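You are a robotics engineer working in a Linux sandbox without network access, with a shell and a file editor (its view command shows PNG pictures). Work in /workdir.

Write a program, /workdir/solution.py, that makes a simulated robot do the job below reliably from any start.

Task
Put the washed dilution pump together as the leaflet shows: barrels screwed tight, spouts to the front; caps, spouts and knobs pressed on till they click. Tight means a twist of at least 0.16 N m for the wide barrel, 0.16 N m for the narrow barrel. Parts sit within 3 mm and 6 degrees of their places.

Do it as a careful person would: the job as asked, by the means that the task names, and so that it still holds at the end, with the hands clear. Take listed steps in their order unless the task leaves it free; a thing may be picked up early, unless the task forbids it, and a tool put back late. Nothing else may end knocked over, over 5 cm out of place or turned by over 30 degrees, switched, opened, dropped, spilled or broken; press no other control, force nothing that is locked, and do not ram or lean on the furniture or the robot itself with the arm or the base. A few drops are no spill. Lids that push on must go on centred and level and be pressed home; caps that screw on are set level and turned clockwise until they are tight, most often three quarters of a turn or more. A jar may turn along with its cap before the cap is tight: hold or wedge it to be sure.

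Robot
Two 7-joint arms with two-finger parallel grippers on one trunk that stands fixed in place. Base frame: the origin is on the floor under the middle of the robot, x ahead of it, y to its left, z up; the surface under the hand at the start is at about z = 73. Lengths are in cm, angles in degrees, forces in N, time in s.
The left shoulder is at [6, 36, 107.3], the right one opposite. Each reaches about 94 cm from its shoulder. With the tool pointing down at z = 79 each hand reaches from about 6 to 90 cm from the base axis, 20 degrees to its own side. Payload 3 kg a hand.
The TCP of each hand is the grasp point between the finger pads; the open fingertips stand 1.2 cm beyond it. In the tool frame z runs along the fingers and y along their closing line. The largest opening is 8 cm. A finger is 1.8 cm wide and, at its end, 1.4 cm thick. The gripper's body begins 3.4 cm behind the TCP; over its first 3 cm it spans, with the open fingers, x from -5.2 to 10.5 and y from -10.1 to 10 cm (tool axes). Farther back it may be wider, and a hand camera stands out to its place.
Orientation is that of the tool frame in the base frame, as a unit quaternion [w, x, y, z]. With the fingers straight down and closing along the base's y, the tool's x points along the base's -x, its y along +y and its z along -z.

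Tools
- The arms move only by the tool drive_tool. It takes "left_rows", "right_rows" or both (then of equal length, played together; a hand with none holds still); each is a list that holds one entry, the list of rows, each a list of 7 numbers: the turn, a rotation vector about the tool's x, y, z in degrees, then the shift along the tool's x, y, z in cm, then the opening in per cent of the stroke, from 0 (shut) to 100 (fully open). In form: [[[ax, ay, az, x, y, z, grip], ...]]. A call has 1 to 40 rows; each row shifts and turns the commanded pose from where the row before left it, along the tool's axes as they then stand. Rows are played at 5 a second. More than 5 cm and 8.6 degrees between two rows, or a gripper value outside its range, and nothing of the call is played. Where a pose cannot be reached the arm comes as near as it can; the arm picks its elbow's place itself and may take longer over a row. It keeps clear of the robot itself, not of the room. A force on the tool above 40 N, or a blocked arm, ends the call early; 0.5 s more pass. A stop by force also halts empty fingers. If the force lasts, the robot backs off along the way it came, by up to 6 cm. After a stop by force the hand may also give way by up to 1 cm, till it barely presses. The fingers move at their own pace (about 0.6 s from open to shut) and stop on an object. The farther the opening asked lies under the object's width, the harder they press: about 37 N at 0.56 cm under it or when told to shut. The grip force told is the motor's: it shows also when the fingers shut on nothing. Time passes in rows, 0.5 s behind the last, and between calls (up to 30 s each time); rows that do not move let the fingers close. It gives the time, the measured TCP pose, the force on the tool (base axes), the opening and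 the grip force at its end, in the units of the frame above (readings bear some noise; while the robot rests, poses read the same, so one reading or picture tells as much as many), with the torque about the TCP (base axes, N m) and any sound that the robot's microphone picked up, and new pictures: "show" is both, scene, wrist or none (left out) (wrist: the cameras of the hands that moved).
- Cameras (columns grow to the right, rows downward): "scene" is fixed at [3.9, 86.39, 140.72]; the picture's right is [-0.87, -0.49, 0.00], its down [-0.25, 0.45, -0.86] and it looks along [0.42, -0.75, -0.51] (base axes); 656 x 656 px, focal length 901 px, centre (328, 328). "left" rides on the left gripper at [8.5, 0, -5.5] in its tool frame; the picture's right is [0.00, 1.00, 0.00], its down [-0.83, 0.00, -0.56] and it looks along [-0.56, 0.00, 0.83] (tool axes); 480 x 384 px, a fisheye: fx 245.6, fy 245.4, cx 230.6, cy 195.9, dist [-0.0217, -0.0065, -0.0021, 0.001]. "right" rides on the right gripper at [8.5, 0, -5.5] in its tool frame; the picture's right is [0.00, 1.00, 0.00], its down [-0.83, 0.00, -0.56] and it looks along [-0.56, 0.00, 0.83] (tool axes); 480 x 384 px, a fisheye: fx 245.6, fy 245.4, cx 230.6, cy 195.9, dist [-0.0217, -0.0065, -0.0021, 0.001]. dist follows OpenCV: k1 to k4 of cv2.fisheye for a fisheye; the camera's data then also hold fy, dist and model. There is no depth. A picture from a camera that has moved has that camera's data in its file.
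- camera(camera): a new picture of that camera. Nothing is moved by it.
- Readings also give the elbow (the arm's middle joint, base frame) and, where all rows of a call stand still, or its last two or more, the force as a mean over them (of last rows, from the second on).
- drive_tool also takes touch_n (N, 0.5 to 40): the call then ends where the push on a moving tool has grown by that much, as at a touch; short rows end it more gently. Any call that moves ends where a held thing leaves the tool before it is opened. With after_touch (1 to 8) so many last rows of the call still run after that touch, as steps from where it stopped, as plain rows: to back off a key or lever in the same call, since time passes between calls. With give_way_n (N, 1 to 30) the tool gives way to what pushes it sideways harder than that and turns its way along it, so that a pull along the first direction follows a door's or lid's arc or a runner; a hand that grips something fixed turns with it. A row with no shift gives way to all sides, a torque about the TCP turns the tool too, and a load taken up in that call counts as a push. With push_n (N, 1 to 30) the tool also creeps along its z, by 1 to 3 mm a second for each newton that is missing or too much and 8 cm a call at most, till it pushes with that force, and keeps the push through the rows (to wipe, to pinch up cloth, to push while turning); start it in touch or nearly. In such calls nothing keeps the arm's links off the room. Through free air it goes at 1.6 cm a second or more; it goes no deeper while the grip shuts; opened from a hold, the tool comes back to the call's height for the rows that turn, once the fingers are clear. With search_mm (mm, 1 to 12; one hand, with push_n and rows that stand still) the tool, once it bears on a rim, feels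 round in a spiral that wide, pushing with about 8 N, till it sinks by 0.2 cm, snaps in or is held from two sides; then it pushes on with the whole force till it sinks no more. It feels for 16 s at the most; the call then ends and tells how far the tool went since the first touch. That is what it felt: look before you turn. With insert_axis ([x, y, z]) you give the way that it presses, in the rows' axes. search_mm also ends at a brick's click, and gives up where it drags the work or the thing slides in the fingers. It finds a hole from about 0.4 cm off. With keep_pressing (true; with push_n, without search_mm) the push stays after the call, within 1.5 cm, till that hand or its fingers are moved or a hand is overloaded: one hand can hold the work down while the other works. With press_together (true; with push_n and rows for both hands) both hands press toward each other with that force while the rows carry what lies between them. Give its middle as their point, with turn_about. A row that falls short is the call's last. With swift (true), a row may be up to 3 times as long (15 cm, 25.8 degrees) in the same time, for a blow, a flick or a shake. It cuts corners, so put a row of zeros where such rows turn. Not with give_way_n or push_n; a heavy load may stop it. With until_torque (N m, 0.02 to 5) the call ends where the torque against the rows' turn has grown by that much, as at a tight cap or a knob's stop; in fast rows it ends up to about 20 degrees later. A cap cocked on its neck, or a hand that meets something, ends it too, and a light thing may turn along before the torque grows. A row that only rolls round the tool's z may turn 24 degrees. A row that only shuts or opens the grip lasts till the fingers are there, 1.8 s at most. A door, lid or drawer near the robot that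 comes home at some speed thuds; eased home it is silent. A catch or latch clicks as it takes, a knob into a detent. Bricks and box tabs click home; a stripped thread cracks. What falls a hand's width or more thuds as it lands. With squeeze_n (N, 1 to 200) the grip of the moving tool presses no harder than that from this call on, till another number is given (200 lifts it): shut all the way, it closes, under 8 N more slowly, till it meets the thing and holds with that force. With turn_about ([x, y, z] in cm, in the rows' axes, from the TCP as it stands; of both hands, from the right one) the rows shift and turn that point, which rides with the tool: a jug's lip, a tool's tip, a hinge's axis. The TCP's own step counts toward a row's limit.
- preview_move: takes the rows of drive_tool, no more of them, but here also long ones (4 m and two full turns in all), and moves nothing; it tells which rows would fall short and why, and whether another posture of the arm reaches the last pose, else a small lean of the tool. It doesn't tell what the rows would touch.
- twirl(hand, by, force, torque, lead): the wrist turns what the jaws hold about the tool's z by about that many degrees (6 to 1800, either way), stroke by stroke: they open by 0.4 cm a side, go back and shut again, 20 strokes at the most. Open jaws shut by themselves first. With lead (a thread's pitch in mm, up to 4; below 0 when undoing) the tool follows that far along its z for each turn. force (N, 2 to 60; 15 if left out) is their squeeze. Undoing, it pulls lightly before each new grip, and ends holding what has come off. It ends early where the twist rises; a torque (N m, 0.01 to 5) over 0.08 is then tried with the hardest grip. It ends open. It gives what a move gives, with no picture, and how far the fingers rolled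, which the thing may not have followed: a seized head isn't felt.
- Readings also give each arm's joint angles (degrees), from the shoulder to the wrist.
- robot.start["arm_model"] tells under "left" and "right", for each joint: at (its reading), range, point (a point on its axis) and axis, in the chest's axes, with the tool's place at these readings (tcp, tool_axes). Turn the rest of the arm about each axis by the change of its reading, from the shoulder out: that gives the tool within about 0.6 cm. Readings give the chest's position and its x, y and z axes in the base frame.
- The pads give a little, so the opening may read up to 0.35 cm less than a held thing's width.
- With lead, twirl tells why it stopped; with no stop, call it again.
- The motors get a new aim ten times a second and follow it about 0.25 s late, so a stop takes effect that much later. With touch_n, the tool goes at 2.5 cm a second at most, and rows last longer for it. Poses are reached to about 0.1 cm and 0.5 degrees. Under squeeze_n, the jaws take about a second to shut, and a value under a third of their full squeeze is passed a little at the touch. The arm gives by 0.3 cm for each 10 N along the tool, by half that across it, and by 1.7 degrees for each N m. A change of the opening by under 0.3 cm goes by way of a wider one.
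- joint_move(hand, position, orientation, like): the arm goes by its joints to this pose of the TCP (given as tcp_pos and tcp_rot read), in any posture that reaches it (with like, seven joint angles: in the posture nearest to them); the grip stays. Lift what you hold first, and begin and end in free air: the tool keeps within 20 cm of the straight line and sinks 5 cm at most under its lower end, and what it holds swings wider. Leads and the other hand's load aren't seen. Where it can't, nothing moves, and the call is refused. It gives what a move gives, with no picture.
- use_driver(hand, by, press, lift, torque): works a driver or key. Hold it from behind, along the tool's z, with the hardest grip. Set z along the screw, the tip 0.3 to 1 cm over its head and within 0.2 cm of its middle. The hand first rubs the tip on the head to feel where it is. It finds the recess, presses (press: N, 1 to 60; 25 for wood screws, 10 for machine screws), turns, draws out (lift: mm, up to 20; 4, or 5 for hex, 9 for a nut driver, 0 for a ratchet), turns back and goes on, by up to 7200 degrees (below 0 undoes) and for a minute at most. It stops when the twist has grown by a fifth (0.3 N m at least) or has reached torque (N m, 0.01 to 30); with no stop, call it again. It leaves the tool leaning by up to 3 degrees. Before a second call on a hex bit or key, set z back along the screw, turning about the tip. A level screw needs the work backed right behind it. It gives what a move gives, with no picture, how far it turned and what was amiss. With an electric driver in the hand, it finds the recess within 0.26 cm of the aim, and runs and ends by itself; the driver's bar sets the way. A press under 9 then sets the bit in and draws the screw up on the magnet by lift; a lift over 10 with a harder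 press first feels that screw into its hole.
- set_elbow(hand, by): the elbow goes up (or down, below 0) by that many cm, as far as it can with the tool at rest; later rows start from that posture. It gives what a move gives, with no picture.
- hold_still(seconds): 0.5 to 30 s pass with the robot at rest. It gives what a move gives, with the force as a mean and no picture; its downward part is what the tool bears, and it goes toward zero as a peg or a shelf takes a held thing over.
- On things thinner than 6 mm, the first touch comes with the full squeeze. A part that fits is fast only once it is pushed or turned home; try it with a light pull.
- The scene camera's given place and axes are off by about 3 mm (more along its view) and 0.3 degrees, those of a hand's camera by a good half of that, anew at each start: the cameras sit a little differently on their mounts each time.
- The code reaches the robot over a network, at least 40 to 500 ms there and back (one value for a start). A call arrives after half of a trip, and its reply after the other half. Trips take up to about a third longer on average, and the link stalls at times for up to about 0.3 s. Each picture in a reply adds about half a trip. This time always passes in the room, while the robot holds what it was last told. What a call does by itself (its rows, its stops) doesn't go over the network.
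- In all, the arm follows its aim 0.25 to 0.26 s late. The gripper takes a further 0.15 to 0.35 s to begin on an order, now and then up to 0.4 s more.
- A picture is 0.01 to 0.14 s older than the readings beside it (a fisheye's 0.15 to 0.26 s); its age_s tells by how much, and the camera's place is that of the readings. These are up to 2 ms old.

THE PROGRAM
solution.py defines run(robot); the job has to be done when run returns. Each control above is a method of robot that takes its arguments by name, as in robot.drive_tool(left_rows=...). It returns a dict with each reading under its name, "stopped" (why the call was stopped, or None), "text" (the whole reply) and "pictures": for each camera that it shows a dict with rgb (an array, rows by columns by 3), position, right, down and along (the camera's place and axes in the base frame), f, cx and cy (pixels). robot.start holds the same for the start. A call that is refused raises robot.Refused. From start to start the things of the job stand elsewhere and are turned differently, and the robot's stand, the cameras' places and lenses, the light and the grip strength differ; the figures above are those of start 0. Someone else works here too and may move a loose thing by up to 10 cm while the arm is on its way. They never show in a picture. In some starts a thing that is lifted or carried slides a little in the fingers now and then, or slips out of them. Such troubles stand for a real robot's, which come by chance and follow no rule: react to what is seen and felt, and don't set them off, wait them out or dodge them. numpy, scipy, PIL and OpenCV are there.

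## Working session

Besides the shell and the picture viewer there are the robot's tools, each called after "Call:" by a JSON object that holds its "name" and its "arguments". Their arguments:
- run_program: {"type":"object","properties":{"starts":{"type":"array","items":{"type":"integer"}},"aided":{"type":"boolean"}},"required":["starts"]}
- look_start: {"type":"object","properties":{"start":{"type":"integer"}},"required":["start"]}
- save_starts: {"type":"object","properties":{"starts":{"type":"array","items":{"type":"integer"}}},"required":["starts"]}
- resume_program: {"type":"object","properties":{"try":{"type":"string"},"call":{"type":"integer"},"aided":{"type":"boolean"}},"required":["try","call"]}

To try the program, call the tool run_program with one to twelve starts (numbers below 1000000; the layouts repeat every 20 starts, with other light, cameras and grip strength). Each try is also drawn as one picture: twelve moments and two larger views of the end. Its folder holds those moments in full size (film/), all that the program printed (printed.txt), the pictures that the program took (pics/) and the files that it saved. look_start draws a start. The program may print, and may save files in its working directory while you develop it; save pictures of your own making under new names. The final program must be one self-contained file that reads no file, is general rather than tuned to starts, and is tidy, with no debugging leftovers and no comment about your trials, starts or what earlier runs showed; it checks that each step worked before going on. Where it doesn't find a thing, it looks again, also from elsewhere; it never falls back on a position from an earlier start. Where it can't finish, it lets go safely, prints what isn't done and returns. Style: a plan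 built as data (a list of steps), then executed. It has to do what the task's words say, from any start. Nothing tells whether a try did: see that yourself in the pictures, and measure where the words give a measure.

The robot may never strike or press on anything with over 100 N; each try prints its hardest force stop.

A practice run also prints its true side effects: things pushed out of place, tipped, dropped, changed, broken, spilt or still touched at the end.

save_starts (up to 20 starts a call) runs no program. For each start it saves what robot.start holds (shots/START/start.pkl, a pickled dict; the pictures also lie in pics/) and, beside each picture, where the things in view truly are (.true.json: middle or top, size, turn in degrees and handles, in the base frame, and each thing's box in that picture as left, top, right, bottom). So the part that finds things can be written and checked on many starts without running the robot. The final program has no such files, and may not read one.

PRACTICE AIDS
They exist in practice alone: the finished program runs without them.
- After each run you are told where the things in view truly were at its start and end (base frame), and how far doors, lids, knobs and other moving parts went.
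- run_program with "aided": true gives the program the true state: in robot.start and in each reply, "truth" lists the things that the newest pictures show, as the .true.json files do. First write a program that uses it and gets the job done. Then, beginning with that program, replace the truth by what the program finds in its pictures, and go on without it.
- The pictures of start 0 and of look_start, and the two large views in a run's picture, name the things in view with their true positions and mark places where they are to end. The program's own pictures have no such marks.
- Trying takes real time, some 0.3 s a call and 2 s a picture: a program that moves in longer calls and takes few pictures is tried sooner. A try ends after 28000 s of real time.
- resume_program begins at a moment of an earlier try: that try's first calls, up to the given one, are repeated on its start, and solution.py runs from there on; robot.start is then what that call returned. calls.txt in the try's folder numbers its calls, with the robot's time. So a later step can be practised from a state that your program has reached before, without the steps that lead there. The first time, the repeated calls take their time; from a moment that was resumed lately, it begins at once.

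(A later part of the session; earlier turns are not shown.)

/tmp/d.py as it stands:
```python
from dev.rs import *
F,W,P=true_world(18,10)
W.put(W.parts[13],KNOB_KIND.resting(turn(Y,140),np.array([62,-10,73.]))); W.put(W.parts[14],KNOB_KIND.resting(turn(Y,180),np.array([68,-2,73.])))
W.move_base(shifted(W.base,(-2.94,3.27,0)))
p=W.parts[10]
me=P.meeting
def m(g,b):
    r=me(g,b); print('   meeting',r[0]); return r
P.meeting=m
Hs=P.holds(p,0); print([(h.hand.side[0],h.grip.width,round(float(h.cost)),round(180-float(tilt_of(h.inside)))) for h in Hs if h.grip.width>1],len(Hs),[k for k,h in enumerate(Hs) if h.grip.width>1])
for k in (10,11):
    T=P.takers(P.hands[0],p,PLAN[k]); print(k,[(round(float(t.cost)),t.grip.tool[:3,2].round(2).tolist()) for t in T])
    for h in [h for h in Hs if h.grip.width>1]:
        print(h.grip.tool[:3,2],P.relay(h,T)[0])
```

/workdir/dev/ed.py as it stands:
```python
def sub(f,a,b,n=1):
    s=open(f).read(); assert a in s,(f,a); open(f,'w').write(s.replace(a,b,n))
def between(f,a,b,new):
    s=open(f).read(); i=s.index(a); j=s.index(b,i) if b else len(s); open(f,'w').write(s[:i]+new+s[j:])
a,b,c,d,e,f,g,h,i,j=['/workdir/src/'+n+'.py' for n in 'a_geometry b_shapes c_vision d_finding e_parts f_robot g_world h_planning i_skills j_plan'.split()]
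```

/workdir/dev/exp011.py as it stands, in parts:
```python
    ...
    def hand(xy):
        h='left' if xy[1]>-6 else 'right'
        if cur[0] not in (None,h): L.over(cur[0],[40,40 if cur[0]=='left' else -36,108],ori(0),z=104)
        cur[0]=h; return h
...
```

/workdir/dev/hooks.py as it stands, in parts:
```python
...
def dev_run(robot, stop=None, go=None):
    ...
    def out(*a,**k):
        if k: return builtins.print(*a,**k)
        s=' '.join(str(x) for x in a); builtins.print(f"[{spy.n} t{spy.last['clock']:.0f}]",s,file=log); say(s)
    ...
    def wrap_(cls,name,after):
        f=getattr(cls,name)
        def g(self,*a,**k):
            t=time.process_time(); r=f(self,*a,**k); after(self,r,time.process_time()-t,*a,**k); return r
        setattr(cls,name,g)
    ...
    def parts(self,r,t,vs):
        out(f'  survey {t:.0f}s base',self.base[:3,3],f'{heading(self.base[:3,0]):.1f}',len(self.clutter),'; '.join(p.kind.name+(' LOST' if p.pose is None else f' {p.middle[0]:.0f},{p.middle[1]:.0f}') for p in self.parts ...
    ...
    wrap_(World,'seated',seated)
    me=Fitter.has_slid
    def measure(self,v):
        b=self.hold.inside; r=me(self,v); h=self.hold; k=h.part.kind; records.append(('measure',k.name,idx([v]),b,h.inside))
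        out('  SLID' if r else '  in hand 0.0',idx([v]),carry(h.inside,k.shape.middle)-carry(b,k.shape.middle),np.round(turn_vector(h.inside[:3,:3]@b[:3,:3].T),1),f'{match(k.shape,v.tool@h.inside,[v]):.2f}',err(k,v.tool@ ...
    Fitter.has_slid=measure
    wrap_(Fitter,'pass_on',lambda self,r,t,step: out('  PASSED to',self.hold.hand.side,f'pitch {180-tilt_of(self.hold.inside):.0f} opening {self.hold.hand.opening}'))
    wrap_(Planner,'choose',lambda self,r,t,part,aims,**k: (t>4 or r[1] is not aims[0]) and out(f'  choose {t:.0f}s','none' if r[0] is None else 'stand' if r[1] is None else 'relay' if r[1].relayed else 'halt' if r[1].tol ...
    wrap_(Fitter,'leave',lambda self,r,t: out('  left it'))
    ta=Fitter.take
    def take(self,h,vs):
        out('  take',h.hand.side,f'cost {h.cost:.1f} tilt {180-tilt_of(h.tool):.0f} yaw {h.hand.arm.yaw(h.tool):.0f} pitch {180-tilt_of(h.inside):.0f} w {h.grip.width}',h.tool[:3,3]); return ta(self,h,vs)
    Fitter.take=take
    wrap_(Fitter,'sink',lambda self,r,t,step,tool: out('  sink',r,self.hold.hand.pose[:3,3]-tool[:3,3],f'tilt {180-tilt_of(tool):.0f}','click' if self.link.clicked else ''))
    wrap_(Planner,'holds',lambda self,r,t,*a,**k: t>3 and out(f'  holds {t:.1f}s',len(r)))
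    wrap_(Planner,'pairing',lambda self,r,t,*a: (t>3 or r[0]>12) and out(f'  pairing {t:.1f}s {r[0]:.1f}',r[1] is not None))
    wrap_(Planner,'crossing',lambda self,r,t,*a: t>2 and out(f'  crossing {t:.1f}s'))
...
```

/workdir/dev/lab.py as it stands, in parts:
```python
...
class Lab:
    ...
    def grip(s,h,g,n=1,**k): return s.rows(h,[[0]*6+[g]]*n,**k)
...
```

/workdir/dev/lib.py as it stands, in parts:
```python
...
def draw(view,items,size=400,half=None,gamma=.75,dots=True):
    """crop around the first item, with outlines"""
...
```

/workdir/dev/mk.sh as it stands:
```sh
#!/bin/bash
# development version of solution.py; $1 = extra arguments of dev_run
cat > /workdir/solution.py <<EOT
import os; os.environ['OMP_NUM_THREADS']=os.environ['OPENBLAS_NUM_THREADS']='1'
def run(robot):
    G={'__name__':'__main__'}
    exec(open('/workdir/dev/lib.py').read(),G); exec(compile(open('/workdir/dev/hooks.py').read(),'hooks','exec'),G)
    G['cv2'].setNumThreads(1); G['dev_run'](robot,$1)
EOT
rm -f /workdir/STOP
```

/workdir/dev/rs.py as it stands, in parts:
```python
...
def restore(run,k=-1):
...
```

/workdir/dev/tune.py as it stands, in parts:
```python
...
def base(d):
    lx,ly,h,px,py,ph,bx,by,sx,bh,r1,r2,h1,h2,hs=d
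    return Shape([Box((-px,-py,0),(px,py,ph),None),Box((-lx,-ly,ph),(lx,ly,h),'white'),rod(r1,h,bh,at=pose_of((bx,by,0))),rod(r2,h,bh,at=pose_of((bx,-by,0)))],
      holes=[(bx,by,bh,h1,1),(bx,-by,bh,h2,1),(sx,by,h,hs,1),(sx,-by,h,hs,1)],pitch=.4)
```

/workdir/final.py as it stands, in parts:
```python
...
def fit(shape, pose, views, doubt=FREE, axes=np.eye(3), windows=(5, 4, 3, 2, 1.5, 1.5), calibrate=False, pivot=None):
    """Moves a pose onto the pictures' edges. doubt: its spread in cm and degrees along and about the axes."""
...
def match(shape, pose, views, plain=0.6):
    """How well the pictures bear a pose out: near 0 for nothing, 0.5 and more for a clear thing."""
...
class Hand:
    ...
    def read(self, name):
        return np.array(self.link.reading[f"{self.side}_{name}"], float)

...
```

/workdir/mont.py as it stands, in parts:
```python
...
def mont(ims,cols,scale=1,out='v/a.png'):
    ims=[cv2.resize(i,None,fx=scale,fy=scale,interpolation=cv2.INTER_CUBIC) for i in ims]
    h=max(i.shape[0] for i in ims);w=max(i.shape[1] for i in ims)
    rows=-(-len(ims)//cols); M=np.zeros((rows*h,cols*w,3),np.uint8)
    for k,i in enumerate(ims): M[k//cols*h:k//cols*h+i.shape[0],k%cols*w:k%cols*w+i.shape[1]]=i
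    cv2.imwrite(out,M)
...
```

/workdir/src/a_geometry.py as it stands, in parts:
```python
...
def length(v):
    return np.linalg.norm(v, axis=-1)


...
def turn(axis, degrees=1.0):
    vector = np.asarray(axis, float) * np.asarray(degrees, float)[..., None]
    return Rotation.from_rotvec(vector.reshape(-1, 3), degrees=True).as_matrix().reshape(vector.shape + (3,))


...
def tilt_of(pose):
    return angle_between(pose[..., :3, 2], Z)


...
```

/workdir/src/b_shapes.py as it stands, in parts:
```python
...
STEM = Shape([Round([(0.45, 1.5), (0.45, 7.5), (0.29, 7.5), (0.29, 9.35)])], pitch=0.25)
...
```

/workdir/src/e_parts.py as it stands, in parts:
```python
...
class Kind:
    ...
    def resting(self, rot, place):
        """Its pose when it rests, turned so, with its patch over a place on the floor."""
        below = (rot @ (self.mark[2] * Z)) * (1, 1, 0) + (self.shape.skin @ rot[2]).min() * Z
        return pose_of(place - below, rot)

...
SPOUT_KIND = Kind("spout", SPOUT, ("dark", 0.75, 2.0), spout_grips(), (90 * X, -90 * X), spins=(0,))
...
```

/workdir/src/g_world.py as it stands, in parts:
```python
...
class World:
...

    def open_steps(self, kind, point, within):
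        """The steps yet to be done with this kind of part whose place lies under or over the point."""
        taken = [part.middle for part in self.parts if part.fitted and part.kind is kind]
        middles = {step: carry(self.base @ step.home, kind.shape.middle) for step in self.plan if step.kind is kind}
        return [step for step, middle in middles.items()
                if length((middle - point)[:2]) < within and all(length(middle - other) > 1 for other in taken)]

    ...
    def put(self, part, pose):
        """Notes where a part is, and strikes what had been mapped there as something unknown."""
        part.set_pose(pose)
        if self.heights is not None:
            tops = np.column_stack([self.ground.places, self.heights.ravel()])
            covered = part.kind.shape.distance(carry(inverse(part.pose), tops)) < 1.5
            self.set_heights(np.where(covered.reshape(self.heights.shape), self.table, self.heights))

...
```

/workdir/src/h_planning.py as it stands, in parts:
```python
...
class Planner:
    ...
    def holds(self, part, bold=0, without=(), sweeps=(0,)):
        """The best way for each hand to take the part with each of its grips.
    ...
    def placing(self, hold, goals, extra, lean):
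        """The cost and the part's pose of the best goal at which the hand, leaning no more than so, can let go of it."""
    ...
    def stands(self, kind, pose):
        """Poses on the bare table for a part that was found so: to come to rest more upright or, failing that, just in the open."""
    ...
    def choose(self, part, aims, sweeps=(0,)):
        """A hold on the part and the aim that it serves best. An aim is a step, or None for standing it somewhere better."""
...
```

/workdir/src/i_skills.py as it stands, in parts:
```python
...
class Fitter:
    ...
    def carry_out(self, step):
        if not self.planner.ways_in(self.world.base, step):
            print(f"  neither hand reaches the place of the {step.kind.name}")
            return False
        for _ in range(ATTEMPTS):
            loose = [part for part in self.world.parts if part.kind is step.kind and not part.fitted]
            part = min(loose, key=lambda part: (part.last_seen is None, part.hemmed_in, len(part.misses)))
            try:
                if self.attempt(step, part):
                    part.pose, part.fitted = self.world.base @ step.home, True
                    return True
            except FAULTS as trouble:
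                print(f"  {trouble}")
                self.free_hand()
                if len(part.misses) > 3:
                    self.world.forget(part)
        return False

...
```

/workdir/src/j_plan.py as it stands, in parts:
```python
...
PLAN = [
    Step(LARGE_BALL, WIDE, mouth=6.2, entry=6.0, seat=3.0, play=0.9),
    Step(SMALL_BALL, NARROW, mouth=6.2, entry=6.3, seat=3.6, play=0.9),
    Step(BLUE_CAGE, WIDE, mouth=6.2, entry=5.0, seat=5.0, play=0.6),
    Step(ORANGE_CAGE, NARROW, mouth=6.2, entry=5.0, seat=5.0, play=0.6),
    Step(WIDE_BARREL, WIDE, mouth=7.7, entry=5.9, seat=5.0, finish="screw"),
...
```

```bash
cd /workdir; head -4 /tmp/d.py > /tmp/h.py; cat /tmp/h.py > /tmp/d.py; cat >> /tmp/d.py <<'E'
def show(p,k):
    t=time.time(); H,aim=P.choose(p,[*PLAN[k].ways,None])
    print(p.kind.name,p.middle,H and (H.hand.side,round(float(H.cost),1),H.grip.tool[:3,2]),aim and ('relay' if aim.relayed else 'halt' if aim.toll else 'direct'),round(time.time()-t))
    if H and not aim: c,g=P.placing(H,*P.stands(p.kind,p.pose)); print('   ',c,g[:3,3],tilt_of(g))
far,near=W.parts[10:12]
show(near,10); near.pose,near.fitted=W.base@PLAN[10].home,True
show(far,11)
print([(round(float(h.cost)),h.grip.tool[:3,2].round(1).tolist()) for h in P.holds(far,0) if h.hand.side=='left'])
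for side in (90,-90):
  for yaw in (0,120,240):
    W.put(far,SPOUT_KIND.resting(turn(Z,yaw)@turn(X,side),np.array([60,-3,73.]))); show(far,11)
E
dev/py /tmp/d.py 2>&1 | cut -c1-600 | tail -40
```

```text
spout [57.43 15.29 77.04] ('left', 13.8, array([ 0.  , -0.5 , -0.87])) direct 5
spout [ 74.98 -21.27  77.23] ('right', 0.1, array([ 0.,  0., -1.])) None 9
    49.93598540046354 [56.11 -3.74 72.99] 3.925300752631011
[]
spout [61.88 -4.28 73.72] ('right', 12.6, array([-0., -1., -0.])) relay 3
spout [60.16 -0.73 73.72] ('right', 9.5, array([-0., -1., -0.])) relay 3
spout [57.95 -3.99 73.72] ('right', 10.5, array([-0., -1., -0.])) relay 2
spout [61.88 -1.72 73.72] ('right', 10.0, array([ 0.,  1., -0.])) relay 2
spout [57.95 -2.01 73.72] ('right', 10.5, array([ 0.,  1., -0.])) relay 2
spout [60.16 -5.27 73.72] ('right', 9.4, array([ 0.,  1., -0.])) relay 2
```

```bash
cd /workdir; cat > /tmp/e.py <<'E'
exec(open('dev/ed.py').read())
sub(i,'''            loose = [part for part in self.world.parts if part.kind is step.kind and not part.fitted]
            part = min(loose, key=lambda part: (part.last_seen is None, part.hemmed_in, len(part.misses)))
''','''            part = self.world.part_for(step)
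''')
sub(g,'''    def open_steps(''','''    def part_for(self, step):
        """Of the loose parts that the step could use, the one that has given the least trouble, else the nearest."""
        def rank(part):
            if part.last_seen is None:
                return (np.inf,)
            return part.hemmed_in, len(part.misses), not part.dropped, length(part.last_seen - (self.base @ step.home)[:3, 3])

        return min((part for part in self.parts if part.kind is step.kind and not part.fitted), key=rank)

    def open_steps(''')
s=open('dev/hooks.py').read()
s=s.replace("    wrap_(Fitter,'leave'","    wrap_(Fitter,'tow',lambda self,r,t,goal: out('  towed; off',(self.world.base-goal)[:3,3]))\n    wrap_(Fitter,'leave'")
open('dev/hooks.py','w').write(s)
E
python3 /tmp/e.py; dev/mk.sh
```

```text
(no output)
```

Call:
{"name": "run_program", "arguments": {"starts": [18,38], "aided": true}}

```text
start 18: the program ran to its end; ended at 129 s after 27 calls; force stops 0; side effects: none; picture: runs/032_start18/film.png
truly, at the start (base frame, cm): large valve ball middle [67.5, -5.9, 73.9], turned -137.0 degrees; blue valve cage middle [85.1, -4.7, 75.1], turned 95.0 degrees; wide plunger middle [86.0, -35.7, 78.0], turned 23.0 degrees; small valve ball middle [58.4, -6.3, 73.6], turned -105.0 degrees; orange valve cage middle [62.5, -1.4, 74.3], turned -177.0 degrees; narrow plunger middle [67.0, 23.8, 78.5], turned 0.0 degrees; handle bar middle [62.5, 29.8, 75.2], turned 0.0 degrees; wide barrel middle [74.8, -10.8, 78.0], turned 43.0 degrees; blue barrel cap middle [74.2, -29.1, 74.4], turned 103.0 degrees; spout middle [75.0, -21.3, 77.2], turned 0.0 degrees; red knob middle [73.4, 1.6, 73.9], turned 36.0 degrees; narrow barrel middle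 [59.2, 25.0, 78.0], turned 102.0 degrees; orange barrel cap middle [55.7, 1.0, 73.6], turned 180.0 degrees; spout middle [57.5, 15.2, 77.2], turned 0.0 degrees; red knob middle [73.9, 5.0, 74.2], turned 136.0 degrees; flip lid of the solution bottle middle [60.6, 43.8, 89.3], turned to -0.0 degrees (shut 0.0, open 150.0)
truly, at the end (base frame, cm): large valve ball middle [67.5, -5.9, 73.9], turned -137.0 degrees; blue valve cage middle [85.1, -4.7, 75.1], turned 95.0 degrees; wide plunger middle [86.0, -35.7, 78.0], turned 23.0 degrees; small valve ball middle [58.4, -6.3, 73.6], turned -105.0 degrees; orange valve cage middle [62.5, -1.4, 74.3], turned -177.0 degrees; narrow plunger middle [67.0, 23.8, 78.5], turned 0.0 degrees; handle bar middle [62.5, 29.8, 75.2], turned 0.0 degrees; wide barrel middle [74.8, -10.8, 78.0], turned 43.0 degrees; blue barrel cap middle [74.2, -29.1, 74.4], turned 103.0 degrees; spout middle [75.0, -21.3, 77.2], turned 0.0 degrees; red knob middle [73.4, 1.6, 73.9], turned 36.0 degrees; narrow barrel middle [59.2, 25.0, 78.0], turned 102.0 degrees; orange barrel cap middle [55.7, 1.0, 73.6], turned 180.0 degrees; spout middle [57.5, 15.2, 77.2], turned 0.0 degrees; red knob middle [73.9, 5.0, 74.2], turned 136.0 degrees; pump base middle [82.0, 12.0, 76.1], turned 90.0 degrees
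truly, parts that move: flip lid of the solution bottle turns from 0 (shut) to 150 (open) degrees: -0 at the start, -0 to -0 on the way, -0 at the end; green spray button slides from 0 (shut) to 5 (open) mm: -0 at the start, -0 to -0 on the way, -0 at the end

start 38: the program ran to its end; ended at 128 s after 27 calls; force stops 0; side effects: none; picture: runs/032_start38/film.png
truly, at the start (base frame, cm): large valve ball middle [67.5, -5.9, 73.9], turned -137.0 degrees; blue valve cage middle [85.1, -4.7, 75.1], turned 95.0 degrees; wide plunger middle [86.0, -35.7, 78.0], turned 23.0 degrees; small valve ball middle [58.4, -6.3, 73.6], turned -105.0 degrees; orange valve cage middle [62.5, -1.4, 74.3], turned -177.0 degrees; narrow plunger middle [67.0, 23.8, 78.5], turned 0.0 degrees; handle bar middle [62.5, 29.8, 75.2], turned 0.0 degrees; wide barrel middle [74.8, -10.8, 78.0], turned 43.0 degrees; blue barrel cap middle [74.2, -29.1, 74.4], turned 103.0 degrees; spout middle [75.0, -21.3, 77.2], turned 0.0 degrees; red knob middle [73.4, 1.6, 73.9], turned 36.0 degrees; narrow barrel middle [59.2, 25.0, 78.0], turned 102.0 degrees; orange barrel cap middle [55.7, 1.0, 73.6], turned 180.0 degrees; spout middle [57.5, 15.2, 77.2], turned 0.0 degrees; red knob middle [73.9, 5.0, 74.2], turned 136.0 degrees; flip lid of the solution bottle middle [60.6, 43.8, 89.3], turned to -0.0 degrees (shut 0.0, open 150.0)
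truly, at the end (base frame, cm): large valve ball middle [67.5, -5.9, 73.9], turned -137.0 degrees; blue valve cage middle [85.1, -4.7, 75.1], turned 95.0 degrees; wide plunger middle [86.0, -35.7, 78.0], turned 23.0 degrees; small valve ball middle [58.4, -6.3, 73.6], turned -105.0 degrees; orange valve cage middle [62.5, -1.4, 74.3], turned -177.0 degrees; narrow plunger middle [67.0, 23.8, 78.5], turned 0.0 degrees; handle bar middle [62.5, 29.8, 75.2], turned 0.0 degrees; wide barrel middle [74.8, -10.8, 78.0], turned 43.0 degrees; blue barrel cap middle [74.2, -29.1, 74.4], turned 103.0 degrees; spout middle [75.0, -21.3, 77.2], turned 0.0 degrees; red knob middle [73.4, 1.6, 73.9], turned 36.0 degrees; narrow barrel middle [59.2, 25.0, 78.0], turned 102.0 degrees; orange barrel cap middle [55.7, 1.0, 73.6], turned 180.0 degrees; spout middle [57.5, 15.2, 77.2], turned 0.0 degrees; red knob middle [73.9, 5.0, 74.2], turned 136.0 degrees; pump base middle [82.0, 12.0, 76.1], turned 90.0 degrees
truly, parts that move: flip lid of the solution bottle turns from 0 (shut) to 150 (open) degrees: -0 at the start, -0 to -0 on the way, -0 at the end; green spray button slides from 0 (shut) to 5 (open) mm: -0 at the start, -0 to -0 on the way, -0 at the end
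```

```bash
cd /workdir; cut -c1-330 runs/032_start18/log.txt | tail -20; grep -n "def gaps" -A14 src/b_shapes.py
```

```text
[26 t124]   pairing 0.0s inf False
[26 t124]   pairing 0.0s inf False
[26 t124] Traceback (most recent call last):
  File "hooks", line 79, in dev_run
  File "/workdir/src/j_plan.py", line 68, in run
    fitter.prepare()
    ~~~~~~~~~~~~~~^^
  File "/workdir/src/i_skills.py", line 483, in prepare
    self.bring_within_reach()
    ~~~~~~~~~~~~~~~~~~~~~~~^^
  File "/workdir/src/i_skills.py", line 464, in bring_within_reach
    self.put_aside(part, self.locate(part))
    ~~~~~~~~~~~~~~^^^^^^^^^^^^^^^^^^^^^^^^^
  File "/workdir/src/i_skills.py", line 355, in put_aside
    hold, _ = self.planner.choose(part, [None], sweeps)
              ~~~~~~~~~~~~~~~~~~~^^^^^^^^^^^^^^^^^^^^^^
  File "hooks", line 19, in g
TypeError: dev_run.<locals>.<lambda>() takes 5 positional arguments but 6 were given

[27 t124] cpu 68 MB 294
147:    def gaps(self, poses, points, limit):
148-        """For each pose, how near the shape comes to the points; no more than the limit."""
149-        result, middles = np.full(len(poses), float(limit)), carry(poses, self.middle)
150-        points = points[cKDTree(middles).query(points, distance_upper_bound=self.reach + limit)[0] < np.inf]
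151-        for first in range(0, len(poses), 64):
152-            local = carry(inverse(poses[first:first + 64]), points)
153-            near = np.nonzero((np.abs(local - self.middle) < self.half + limit).all(-1))
154-            np.minimum.at(result, first + near[0], self.distance(local[near]))
155-        return result
156-
157-    def meet(self, eye, rays):
158-        return np.min([p.meet(carry(p.back, eye), rays @ p.at[:3, :3]) for p in self.pieces], 0)
159-
160-    def distance(self, points):
161-        return np.min([p.distance(carry(p.back, points)) for p in self.pieces], 0)
```

```bash
cd /workdir; sed -i 's/self.planner.choose(part, \[None\], sweeps)/self.planner.choose(part, [None], sweeps=sweeps)/' src/i_skills.py; grep -v pairing runs/032_start18/log.txt | cut -c1-420 | head -8
```

```text
[7 t24]   calibrate [82.17 11.96 72.97] 179.98 [ 0.19  0.2  -0.19 -0.21  0.07  0.04] [-0.13  0.12 -0.16 -0.03 -0.12 -0.04]
[7 t24]   survey 16s base [82.17 11.96 72.97] 180.0 8331 large ball 68,-6; small ball 59,-6; blue cage 85,-5; orange cage 63,-1; wide barrel 75,-11; narrow barrel 59,25; wide plunger 86,-35; narrow plunger 67,24; blue cap 74,-29; orange cap 56,1; spout 75,-21; spout 57,15; handle bar 63,30; knob 73,2; knob 74,5
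[22 t87]   calibrate [82.18 12.   72.96] -179.96 [ 0.07  0.08 -0.2  -0.34  0.22 -0.01] [-0.19 -0.   -0.19 -0.15 -0.07 -0.07]
[26 t124]   recognise knob 13 1.1s [(13, 'left'), (14, 'left')] ('at [73.45  1.63 73.97] err [0.05 0.03 0.07] tilt 179/180', 0.57)
[26 t124] Traceback (most recent call last):
  File "hooks", line 79, in dev_run
  File "/workdir/src/j_plan.py", line 68, in run
    fitter.prepare()
```

Call:
{"name": "run_program", "arguments": {"starts": [18,38], "aided": true}}

```text
start 18: the program ran to its end; ended at 727 s after 241 calls; force stops 0; side effects: none; picture: runs/033_start18/film.png
truly, at the start (base frame, cm): large valve ball middle [67.5, -5.9, 73.9], turned -137.0 degrees; blue valve cage middle [85.1, -4.7, 75.1], turned 95.0 degrees; wide plunger middle [86.0, -35.7, 78.0], turned 23.0 degrees; small valve ball middle [58.4, -6.3, 73.6], turned -105.0 degrees; orange valve cage middle [62.5, -1.4, 74.3], turned -177.0 degrees; narrow plunger middle [67.0, 23.8, 78.5], turned 0.0 degrees; handle bar middle [62.5, 29.8, 75.2], turned 0.0 degrees; wide barrel middle [74.8, -10.8, 78.0], turned 43.0 degrees; blue barrel cap middle [74.2, -29.1, 74.4], turned 103.0 degrees; spout middle [75.0, -21.3, 77.2], turned 0.0 degrees; red knob middle [73.4, 1.6, 73.9], turned 36.0 degrees; narrow barrel middle [59.2, 25.0, 78.0], turned 102.0 degrees; orange barrel cap middle [55.7, 1.0, 73.6], turned 180.0 degrees; spout middle [57.5, 15.2, 77.2], turned 0.0 degrees; red knob middle [73.9, 5.0, 74.2], turned 136.0 degrees; flip lid of the solution bottle middle [60.6, 43.8, 89.3], turned to -0.0 degrees (shut 0.0, open 150.0)
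truly, at the end (base frame, cm): large valve ball middle [80.2, 10.8, 80.1], turned -78.0 degrees; blue valve cage middle [85.1, -4.7, 75.1], turned 95.0 degrees; wide plunger middle [86.0, -35.7, 78.0], turned 23.0 degrees; small valve ball middle [80.6, 46.5, 73.6], turned 57.0 degrees; orange valve cage middle [62.5, -1.4, 74.3], turned -177.0 degrees; narrow plunger middle [67.0, 23.8, 78.5], turned 0.0 degrees; handle bar middle [62.5, 29.8, 75.2], turned 0.0 degrees; wide barrel middle [74.8, -10.8, 78.0], turned 43.0 degrees; blue barrel cap middle [74.2, -29.1, 74.4], turned 103.0 degrees; spout middle [75.0, -21.3, 77.2], turned 0.0 degrees; red knob middle [54.2, -5.8, 73.9], turned 125.0 degrees; narrow barrel middle [59.2, 25.0, 78.0], turned 102.0 degrees; orange barrel cap middle [55.7, 1.0, 73.6], turned 180.0 degrees; spout middle [57.5, 15.2, 77.2], turned 0.0 degrees; red knob middle [73.8, 5.1, 73.9], turned 143.0 degrees; flip lid of the solution bottle middle [60.6, 43.8, 89.3], turned to -0.0 degrees (shut 0.0, open 150.0)
truly, parts that move: flip lid of the solution bottle turns from 0 (shut) to 150 (open) degrees: -0 at the start, -0 to -0 on the way, -0 at the end; green spray button slides from 0 (shut) to 5 (open) mm: -0 at the start, -0 to -0 on the way, -0 at the end; white spray button slides from 0 (shut) to 5 (open) mm: -0 at the start, -0 to -0 on the way, -0 at the end; purple spray button slides from 0 (shut) to 5 (open) mm: -0 at the start, -0 to -0 on the way, -0 at the end

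start 38: the program ran to its end; ended at 990 s after 306 calls; force stops 0; side effects: none; picture: runs/033_start38/film.png
truly, at the start (base frame, cm): large valve ball middle [67.5, -5.9, 73.9], turned -137.0 degrees; blue valve cage middle [85.1, -4.7, 75.1], turned 95.0 degrees; wide plunger middle [86.0, -35.7, 78.0], turned 23.0 degrees; small valve ball middle [58.4, -6.3, 73.6], turned -105.0 degrees; orange valve cage middle [62.5, -1.4, 74.3], turned -177.0 degrees; narrow plunger middle [67.0, 23.8, 78.5], turned 0.0 degrees; handle bar middle [62.5, 29.8, 75.2], turned 0.0 degrees; wide barrel middle [74.8, -10.8, 78.0], turned 43.0 degrees; blue barrel cap middle [74.2, -29.1, 74.4], turned 103.0 degrees; spout middle [75.0, -21.3, 77.2], turned 0.0 degrees; red knob middle [73.4, 1.6, 73.9], turned 36.0 degrees; narrow barrel middle [59.2, 25.0, 78.0], turned 102.0 degrees; orange barrel cap middle [55.7, 1.0, 73.6], turned 180.0 degrees; spout middle [57.5, 15.2, 77.2], turned 0.0 degrees; red knob middle [73.9, 5.0, 74.2], turned 136.0 degrees; flip lid of the solution bottle middle [60.6, 43.8, 89.3], turned to -0.0 degrees (shut 0.0, open 150.0)
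truly, at the end (base frame, cm): blue valve cage middle [79.9, 9.6, 79.4], turned 136.0 degrees; wide plunger middle [86.3, -11.6, 75.3], turned 4.0 degrees; orange valve cage middle [80.2, 18.6, 79.3], turned -159.0 degrees; narrow plunger middle [80.1, 18.6, 85.4], turned 40.0 degrees; handle bar middle [62.5, 29.8, 75.2], turned 0.0 degrees; wide barrel middle [79.9, 9.6, 82.3], turned -8.0 degrees; blue barrel cap middle [79.9, 9.6, 86.4], turned 25.0 degrees; spout middle [75.0, -21.3, 77.2], turned 0.0 degrees; red knob middle [62.2, -9.8, 73.9], turned -25.0 degrees; narrow barrel middle [80.1, 18.6, 82.3], turned -35.0 degrees; orange barrel cap middle [80.1, 18.6, 86.4], turned 22.0 degrees; spout middle [57.5, 15.2, 77.2], turned 0.0 degrees; red knob middle [73.6, 5.2, 73.9], turned 148.0 degrees; flip lid of the solution bottle middle [60.6, 43.8, 89.3], turned to -0.0 degrees (shut 0.0, open 150.0); pump leaflet middle [40.7, 14.3, 86.3], turned 86.0 degrees; teal cap middle [60.6, 43.9, 88.3], turned -20.0 degrees
truly, parts that move: flip lid of the solution bottle turns from 0 (shut) to 150 (open) degrees: -0 at the start, -0 to -0 on the way, -0 at the end; green spray button slides from 0 (shut) to 5 (open) mm: -0 at the start, -0 to -0 on the way, -0 at the end; white spray button slides from 0 (shut) to 5 (open) mm: -0 at the start, -0 to -0 on the way, -0 at the end; blue spray button slides from 0 (shut) to 5 (open) mm: -0 at the start, -0 to -0 on the way, -0 at the end; dip tube of the green head turns from -32 (shut) to 32 (open) degrees: -0.1 at the start, -0.1 to -0.1 on the way, -0.1 at the end
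```

```bash
cd /workdir; grep -v pairing runs/033_start38/log.txt | cut -c1-200 | sed -n 4,200p
```

```text
[26 t124]   recognise knob 13 1.0s [(13, 'left'), (14, 'left')] ('at [73.34  1.71 73.99] err [-0.06  0.11  0.09] tilt 179/180', 0.57)
[26 t124]   there is no room to take the knob
[30 t139]   recognise knob 13 0.8s [(15, 'left'), (16, 'left')] ('at [73.91  5.11 74.23] err [0.01 0.11 0.03] tilt 149/149', 0.5)
[30 t139]   there is no room to take the knob
[42 t178]   base 0.19->0.33 True [-0.32 -0.16  0.  ] [(17, 'left'), (18, 'left'), (19, 'left')]
[48 t189]   calibrate [81.78 15.13 73.  ] 178.70 [-0.05  0.2   0.08 -0.1   0.01  0.02]
[48 t189]   towed; off [-0.31 -0.25 -0.  ]
[52 t199]   recognise knob 13 0.8s [(23, 'left'), (24, 'left')] ('at [73.32  1.67 73.94] err [-0.08  0.07  0.04] tilt 178/180', 0.61)
[52 t199]   take left cost 8.5 tilt 2 yaw -62 pitch 180 w 2.1 [73.32  1.66 74.35]
[61 t218]   in hand 0.0 [(26, 'left')] [0. 0. 0.] [0. 0. 0.] 0.66 at [62.34 -9.74 76.87] err [ 0.04 -0.04 -0.03] tilt 178/178
[64 t225]   left it
[64 t225]   choose 5s stand
[70 t240]   recognise knob 13 0.8s [(27, 'left'), (28, 'left')] ('at [73.66  5.29 73.89] err [ 0.06  0.09 -0.01] tilt 178/180', 0.48)
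[70 t240]   take left cost 10.7 tilt 17 yaw 26 pitch 165 w 2.1 [73.67  5.29 74.51]
[76 t258]   the fingers did not get the knob
[80 t266]   recognise knob 13 0.8s [(30, 'left'), (31, 'left')] ('at [73.66  5.31 73.92] err [0.06 0.11 0.02] tilt 178/180', 0.6)
[80 t266]   take right cost 12.3 tilt 17 yaw 151 pitch 165 w 2.1 [73.67  5.31 74.52]
[86 t286]   the fingers did not get the knob
[91 t296]   recognise large ball 13 0.4s [(33, 'right'), (34, 'right')] ('at [67.48 -5.84 73.9 ] err [-0.02  0.06 -0.  ] tilt 0/0', 1.04)
[91 t296]   take left cost 2.7 tilt 0 yaw -41 pitch 0 w 1.8 [67.48 -5.84 74.35]
[101 t319]   in hand 0.0 [(36, 'left')] [0. 0. 0.] [0. 0. 0.] 0.13 at [80.1  10.58 83.53] err [ 0.   -0.02  0.03] tilt 0/1
[101 t319]   base 0.12->0.12 False [0. 0. 0.] [(36, 'left')]
[107 t331]   base 0.34->0.49 True [-0.02 -0.46  0.  ] [(37, 'left'), (38, 'left'), (39, 'left')]
[111 t343]   in hand 0.0 [(40, 'left')] [0. 0. 0.] [0. 0. 0.] 0.10 at [79.89 10.33 83.51] err [-0.11  0.03 -0.19] tilt 0/2
[113 t347]   sink True [-0.04 -0.02 -0.04] tilt 0 
[115 t351]   base 0.33->0.71 True [-0.01 -0.51 -0.  ] [(41, 'left')]
[117 t355]   seated True [(42, 'left')] 0.76 at [79.95  9.69 76.9 ] err [-0.05  0.09 -0.  ] tilt 0/101
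[117 t355] large ball: in place
[121 t363]   recognise small ball 13 0.3s [(43, 'left'), (44, 'left')] ('at [58.18 -6.04 73.6 ] err [-0.22  0.26 -0.  ] tilt 0/0', 0.38)
[123 t368]   recognise small ball 13 0.2s [(43, 'left'), (44, 'left'), (45, 'left')] ('at [58.11 -6.06 73.6 ] err [-0.29  0.24 -0.  ] tilt 0/0', 0.37)
[123 t368]   take left cost 4.0 tilt 15 yaw 54 pitch 15 w 1.2 [58.11 -6.06 74.46]
[133 t392]   in hand 0.0 [(47, 'left')] [0. 0. 0.] [0. 0. 0.] 0.09 at [80.14 18.71 82.94] err [0.24 0.01 0.04] tilt 0/8
[135 t396]   sink True [-0.03 -0.11  0.07] tilt 15 
[139 t404]   seated True [(49, 'left')] 0.98 at [80.15 18.69 77.2 ] err [-0.05  0.19 -0.  ] tilt 0/42
[139 t404] small ball: in place
[143 t412]   recognise blue cage 13 1.2s [(50, 'left'), (51, 'left')] ('at [85.03 -4.59 75.15] err [-0.07  0.11  0.05] tilt 2/0', 0.61)
[143 t412]   take right cost 8.6 tilt 29 yaw -20 pitch 30 w 1.2 [85.07 -4.61 76.85]
[153 t439]   in hand 0.0 [(53, 'right')] [0. 0. 0.] [0. 0. 0.] 0.59 at [80.03  9.69 83.64] err [-0.07 -0.01  0.04] tilt 0/2
[156 t447]   sink True [-0.02 -0.15 -0.3 ] tilt 30 
[158 t451]   seated True [(54, 'right')] 0.70 at [79.95  9.69 79.35] err [-0.05  0.09 -0.05] tilt 0/0
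[158 t451] blue cage: in place
[162 t459]   recognise orange cage 13 1.1s [(55, 'right'), (56, 'right')] ('at [62.49 -1.32 74.29] err [-0.01  0.08 -0.01] tilt 1/0', 0.68)
[162 t459]   take left cost 2.0 tilt 1 yaw -89 pitch 0 w 1.2 [62.47 -1.35 75.99]
[171 t484]   in hand 0.0 [(58, 'left')] [0. 0. 0.] [0. 0. 0.] 0.67 at [80.18 18.68 83.46] err [ 0.08  0.08 -0.04] tilt 0/1
[174 t495]   sink True [-0.06 -0.09 -0.06] tilt 0 
[176 t500]   seated True [(59, 'left')] 0.72 at [80.16 18.69 79.35] err [ 0.06  0.09 -0.05] tilt 0/0
[176 t500] orange cage: in place
[180 t508]   recognise wide barrel 13 0.5s [(60, 'left'), (61, 'left')] ('at [ 74.77 -10.7   78.01] err [-0.03  0.1   0.01] tilt 1/0', 0.48)
[180 t508]   take left cost 2.8 tilt 15 yaw -1 pitch 15 w 4.84 [ 74.74 -10.73  81.26]
[189 t530]   in hand 0.0 [(63, 'left')] [0. 0. 0.] [0. 0. 0.] 0.53 at [79.89  9.74 87.72] err [-0.01  0.04 -0.08] tilt 0/1
[192 t540]   sink True [ 0.03 -0.05 -0.04] tilt 15 
[203 t637]   seated True [(65, 'left')] 0.62 at [79.95  9.69 82.25] err [ 0.05  0.09 -0.05] tilt 0/0
[203 t637] wide barrel: in place
[208 t648]   recognise narrow barrel 13 0.5s [(66, 'left'), (67, 'left')] ('at [59.18 25.13 78.03] err [-0.02  0.13  0.03] tilt 0/0', 0.51)
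[208 t648]   take left cost 0.0 tilt 0 yaw -25 pitch 0 w 2.9 [59.17 25.13 81.28]
[216 t667]   in hand 0.0 [(69, 'left')] [0. 0. 0.] [0. 0. 0.] 0.33 at [80.14 18.64 87.74] err [ 0.14 -0.06 -0.16] tilt 0/1
[221 t684]   sink True [ 0.08 -0.12 -0.18] tilt 0 
[225 t776]   seated True [(70, 'left')] 0.70 at [80.15 18.69 82.25] err [ 0.05  0.09 -0.05] tilt 0/0
[225 t776] narrow barrel: in place
[230 t790]   recognise wide plunger 13 2.3s [(71, 'right'), (72, 'right')] ('at [ 85.98 -35.6   78.05] err [-0.02  0.1   0.05] tilt 16/17', 0.56)
[230 t790]   take right cost 8.1 tilt 30 yaw 102 pitch 45 w 0.9 [ 85.96 -36.35  80.62]
[238 t812]   the wide plunger slipped from the fingers
[240 t814]   seated True [(74, 'right')] 0.25 at [79.95  9.69 85.37] err [-6.35 21.29 10.07] tilt 0/100
[240 t814] wide plunger: in place
[245 t829]   recognise narrow plunger 13 0.9s [(75, 'left'), (76, 'left')] ('at [66.97 23.9  78.51] err [-0.03  0.1   0.01] tilt 0/0', 0.44)
[245 t829]   take left cost 0.0 tilt 0 yaw -75 pitch 0 w 0.9 [66.97 23.88 81.18]
[254 t847]   in hand 0.0 [(78, 'left')] [0. 0. 0.] [0. 0. 0.] 0.22 at [80.2  18.84 94.16] err [-0.1   0.14  0.06] tilt 0/0
[256 t855]   sink True [-0.11 -0.06 -0.07] tilt 0 
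[258 t860]   seated True [(79, 'left')] 0.33 at [80.16 18.69 85.37] err [ 0.06  0.09 -0.03] tilt 0/0
[258 t860] narrow plunger: in place
[263 t872]   recognise blue cap 13 1.2s [(80, 'right'), (81, 'right')] ('at [ 74.17 -29.03  74.43] err [-0.03  0.07  0.03] tilt 2/0', 0.83)
[263 t872]   take right cost 6.8 tilt 31 yaw -78 pitch 30 w 5.4 [ 74.17 -29.05  75.43]
[277 t913]   in hand 0.0 [(83, 'right')] [0. 0. 0.] [0. 0. 0.] 0.53 at [79.97  9.64 93.59] err [ 0.07  0.04 -0.01] tilt 0/1
[279 t920]   sink True [ 0.02 -0.04  0.16] tilt 30 
[282 t927]   seated True [(84, 'right')] 0.53 at [79.95  9.69 86.35] err [ 0.05  0.09 -0.05] tilt 0/0
[282 t927] blue cap: in place
[286 t935]   recognise orange cap 13 1.1s [(85, 'right'), (86, 'right')] ('at [55.68  1.05 73.67] err [-0.02  0.05  0.07] tilt 3/0', 0.77)
[286 t935]   take left cost 7.3 tilt 31 yaw 75 pitch 30 w 3.6 [55.71  1.02 75.23]
[296 t960]   in hand 0.0 [(88, 'left')] [0. 0. 0.] [0. 0. 0.] 0.39 at [80.16 18.7  93.48] err [-0.04 -0.   -0.02] tilt 0/3
[300 t975]   sink True [-0.12 -0.07  0.18] tilt 30 
[303 t982]   seated True [(89, 'left')] 0.60 at [80.15 18.69 86.35] err [ 0.05  0.09 -0.05] tilt 0/0
[303 t982] orange cap: in place
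[303 t982]   neither hand reaches the place of the spout
[305 t990] not done: spout, spout, handle bar, knob, knob
[306 t990] cpu 126 MB 373
```

```bash
cd /workdir; grep -v pairing runs/033_start18/log.txt | cut -c1-180 | sed -n 4,42p; grep -n "STEM\b" src/b_shapes.py; grep -n "def plunger_shape" -A3 src/b_shapes.py; sed -n '/^def match/,/^def /p' src/*.py; cat > /tmp/d.py <<'E'
from dev.rs import *
F,W,P,S,V,states,records=restore('033_start38')
vs=V([(74,'right'),(79,'left')])
ims=[]
for v,k in zip(vs,(6,7)):
    pose=fit(STEM,W.base@PLAN[k].home,[v],(0.08, 0.08, 0.08, 1, 1, 2), windows=(3, 2, 1.5)); print(match(STEM,pose,[v],.6))
    ims+=[draw(v,[(STEM,pose)],size=400)]
mont(ims,2)
E
dev/py /tmp/d.py
```

```text
[26 t126]   recognise knob 13 1.0s [(13, 'left'), (14, 'left')] ('at [73.53  1.58 73.95] err [ 0.13 -0.02  0.05] tilt 178/180', 0.63)
[26 t126]   there is no room to take the knob
[30 t139]   recognise knob 13 0.8s [(15, 'left'), (16, 'left')] ('at [74.03  5.04 74.23] err [0.13 0.04 0.03] tilt 150/149', 0.49)
[30 t139]   there is no room to take the knob
[42 t182]   base 0.23->0.23 True [0. 0. 0.] [(17, 'left'), (18, 'left'), (19, 'left')]
[48 t194]   calibrate [82.04 15.28 72.98] 178.90 [ 0.1   0.18 -0.19 -0.15  0.04  0.  ]
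[48 t194]   towed; off [-0.15  0.01  0.03]
[52 t206]   recognise knob 13 0.8s [(23, 'left'), (24, 'left')] ('at [73.45  1.51 73.95] err [ 0.05 -0.09  0.05] tilt 178/180', 0.62)
[52 t206]   take left cost 6.7 tilt 2 yaw -58 pitch 180 w 2.1 [73.46  1.51 74.32]
[57 t218]   the fingers did not get the knob
[61 t226]   recognise knob 13 0.9s [(26, 'left'), (27, 'left')] ('at [73.41  1.59 73.95] err [ 0.01 -0.01  0.05] tilt 179/180', 0.68)
[61 t226]   take right cost 15.0 tilt 30 yaw -130 pitch 150 w 2.1 [73.41  1.6  74.75]
[71 t254]   in hand 0.0 [(29, 'right')] [0. 0. 0.] [0. 0. 0.] 0.54 at [54.4  -5.62 76.85] err [-0.    0.08 -0.05] tilt 180/179
[74 t262]   left it
[78 t270]   recognise knob 13 0.8s [(30, 'right'), (31, 'right')] ('at [73.77  5.15 73.97] err [-0.03  0.05  0.07] tilt 177/180', 0.54)
[78 t270]   take right cost 8.6 tilt 14 yaw -21 pitch 165 w 2.1 [73.75  5.17 74.59]
[83 t285]   the fingers did not get the knob
[87 t294]   recognise knob 13 0.7s [(33, 'right'), (34, 'right')] ('at [73.76  5.14 73.99] err [-0.04  0.04  0.09] tilt 177/180', 0.6)
[87 t294]   take left cost 17.3 tilt 43 yaw -133 pitch 135 w 2.1 [73.74  5.14 74.67]
[93 t313]   the fingers did not get the knob
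[98 t323]   recognise knob 13 0.7s [(36, 'left'), (37, 'left')] ('at [73.84  5.1  73.97] err [ 0.04 -0.    0.07] tilt 179/180', 0.62)
[98 t323]   take left cost 10.0 tilt 15 yaw -148 pitch 165 w 2.1 [73.84  5.1  74.48]
[103 t336]   the fingers did not get the knob
[108 t346]   recognise large ball 13 0.5s [(39, 'left'), (40, 'left')] ('at [67.54 -5.89 73.88] err [ 0.04  0.01 -0.02] tilt 0/0', 0.85)
[108 t346]   take left cost 0.7 tilt 0 yaw -41 pitch 0 w 1.8 [67.54 -5.89 74.33]
[116 t362]   in hand 0.0 [(42, 'left')] [0. 0. 0.] [0. 0. 0.] 0.25 at [80.29 10.83 83.45] err [-0.01  0.03 -0.05] tilt 0/1
[116 t362]   base 0.21->0.21 False [0. 0. 0.] [(42, 'left')]
[122 t375]   base 0.26->0.26 True [0. 0. 0.] [(43, 'left'), (44, 'left'), (45, 'left')]
[124 t383]   in hand 0.0 [(46, 'left')] [0. 0. 0.] [0. 0. 0.] 0.22 at [80.27 10.84 83.48] err [-0.03  0.04 -0.02] tilt 0/1
[126 t387]   sink True [-0.05 -0.    0.04] tilt 0 
[128 t392]   base 0.24->0.24 False [0. 0. 0.] [(47, 'left')]
[130 t396]   base 0.23->0.23 False [0. 0. 0.] [(48, 'left')]
[130 t396]   seated True [(48, 'left')] 0.32 at [80.25 10.82 76.88] err [ 0.05  0.02 -3.22] tilt 0/1
[130 t396] large ball: in place
[134 t404]   recognise small ball 13 0.2s [(49, 'left'), (50, 'left')] ('at [58.24 -6.19 74.08] err [-0.16  0.11  0.48] tilt 0/0', 0.45)
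[134 t404]   take left cost 3.0 tilt 15 yaw 54 pitch 15 w 1.2 [58.24 -6.19 74.84]
[142 t424]   in hand 0.0 [(52, 'left')] [0. 0. 0.] [0. 0. 0.] 0.41 at [80.38 19.81 83.23] err [0.18 0.01 0.43] tilt 0/2
[142 t424]   base 0.26->0.26 True [0. 0. 0.] [(52, 'left')]
[145 t429]   sink True [-0.13  0.11  0.07] tilt 15 
248:    return Shape(disc + STEM.pieces, pitch=0.25)
251:STEM = Shape([Round([(0.45, 1.5), (0.45, 7.5), (0.29, 7.5), (0.29, 9.35)])], pitch=0.25)
246:def plunger_shape(radius):
247-    disc = [rod(radius, 0, 0.9, rims=False), rod(radius, 0, 0.5, "white"), rod(radius, 0.9, 1.5, "white")]
248-    return Shape(disc + STEM.pieces, pitch=0.25)
249-
def match(shape, pose, views, plain=0.6):
    """How well the pictures bear a pose out: near 0 for nothing, 0.5 and more for a clear thing."""
    total = count = 0.0
    for view in views:
        points, pixels, normals, _, paints = view.trace(shape, pose)
        seen = view.sees(points, pixels)
        if seen.any():
            weight = np.where(paints[seen] == "", plain, 1.0) / len(points)
            total += view.agreement(pixels[seen], normals[seen], paints[seen], 0.7) @ weight
            count += weight.sum()
    return total / max(count, plain / 2)


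# ----------------------------------------------------------------------------- finding things

class Sheet:
    """A level raster over part of the table, onto which pictures are laid as if seen from above."""

    def __init__(self, low, high, pitch=0.25):
        self.low, self.pitch = np.asarray(low, float)[:2], pitch
        self.cells = np.ceil(np.asarray(high, float)[:2] - self.low).astype(int)

    def place(self, index):
        return self.low + (np.asarray(index) + 0.5) * self.pitch

    @property
    def places(self):
        return self.place(grid(*[np.arange(round(n / self.pitch)) for n in self.cells]))

    def lay(self, view, image, z, slant=1.7):
        """The image as it falls on the level z, and how much each cell of it is worth."""
        points = grid(*[a + 0.5 + np.arange(n) for a, n in zip(self.low, self.cells)], [z])
        pixels = view.project(points)
        worth = view.sees(points, pixels) * ramp(length(points - view.eye) / (view.eye[2] - z), slant, 1.2)
        fine = [cv2.resize(a.reshape(*self.cells, -1).astype(np.float32), None, fx=1 / self.pitch, fy=1 / self.pitch)
                for a in (pixels, worth)]
        return cv2.remap(image, fine[0], None, cv2.INTER_LINEAR, borderMode=cv2.BORDER_REPLICATE), fine[1]

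    def blend(self, views, image_of, z, response=lambda laid: laid):
        total, weight = 0.0, 0.0
        for view in views:
            laid, worth = self.lay(view, image_of(view), z)
            total, weight = total + response(laid) * worth, weight + worth
        return total, weight

    def peaks(self, score, apart, count):
        size = 2 * round(apart / self.pitch) + 1
        index = np.argwhere((score == cv2.dilate(score, np.ones((size, size), np.uint8))) & (score > 0))
        index = index[np.argsort(-score[tuple(index.T)])[:count]]
        return [(float(score[tuple(i)]), self.place(i)) for i in index]

    def rectangles(self, views, paint, size, z, count):
        """The likeliest poses of a rectangle of paint that lies on the level z."""
        total, weight = self.blend(views, lambda view: view.paint(paint), z, lambda laid: np.array(gradients(blur(laid, 1.3))))
        slope = total[::-1] / (weight + 0.3)
        slope /= np.sqrt(np.sum(slope ** 2, 0) + 0.03 ** 2)
        half = np.array([*size, 0]) / 2
        sides = [(side * half * out + t * along, -side * out) for out, along in ((X, Y), (Y, X)) for side in (1, -1)
                 for t in steps_between(-half @ along, half @ along, length(half) / 12)]
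        found = []
        for rot in turn(Z, np.arange(0, 180, 3)):
            score = self.correlate(slope, *np.moveaxis(np.array(sides) @ rot.T, 1, 0))
            found += [(s, pose_of((*at, z), rot)) for s, at in self.peaks(score, 5, count)]
        return distinct(found, 5)[:count]

    def correlate(self, layers, offsets, weights):
        """For each cell, the weighted mean of the layers at these offsets from it."""
        pad = int(length(offsets).max() / self.pitch) + 2
        padded, score = np.pad(layers, ((0, 0), (pad, pad), (pad, pad))), np.zeros(layers.shape[1:], np.float32)
        for (i, j), parts in zip(pad + np.rint(offsets[:, :2] / self.pitch).astype(int), weights):
            for part, window in zip(parts, padded[:, i:i + score.shape[0], j:j + score.shape[1]]):
                cv2.scaleAdd(window, part, score, score)
        return score / len(offsets)

    def blobs(self, views, paint, radius, z, count):
        """The likeliest places of a round patch of paint, or of a glint, on the level z."""
        def patch(laid):
            sigma = radius / self.pitch
            return np.tanh(2.5 * (blur(laid, 0.55 * sigma) - blur(laid, 1.4 * sigma)))

        def glint(laid):
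            soft = blur(laid, 1.0)
            xx, yy, xy = (cv2.Sobel(soft, -1, *order) / 4 for order in ((2, 0), (0, 2), (1, 1)))
            round_top = -(xx + yy) / 2 - np.hypot((xx - yy) / 2, xy)
            return cv2.dilate(np.tanh(25 * round_top.clip(0)), np.ones((3, 3), np.uint8))

        total, weight = self.blend(views, lambda view: view.paint("white" if paint == "glint" else paint), z,
                                   glint if paint == "glint" else patch)
        return self.peaks(blur(total / (weight + 0.7), 0.8), max(radius, 0.75), count)


def distinct(found, apart):
0.46624931406516296
0.5345165623296605
```

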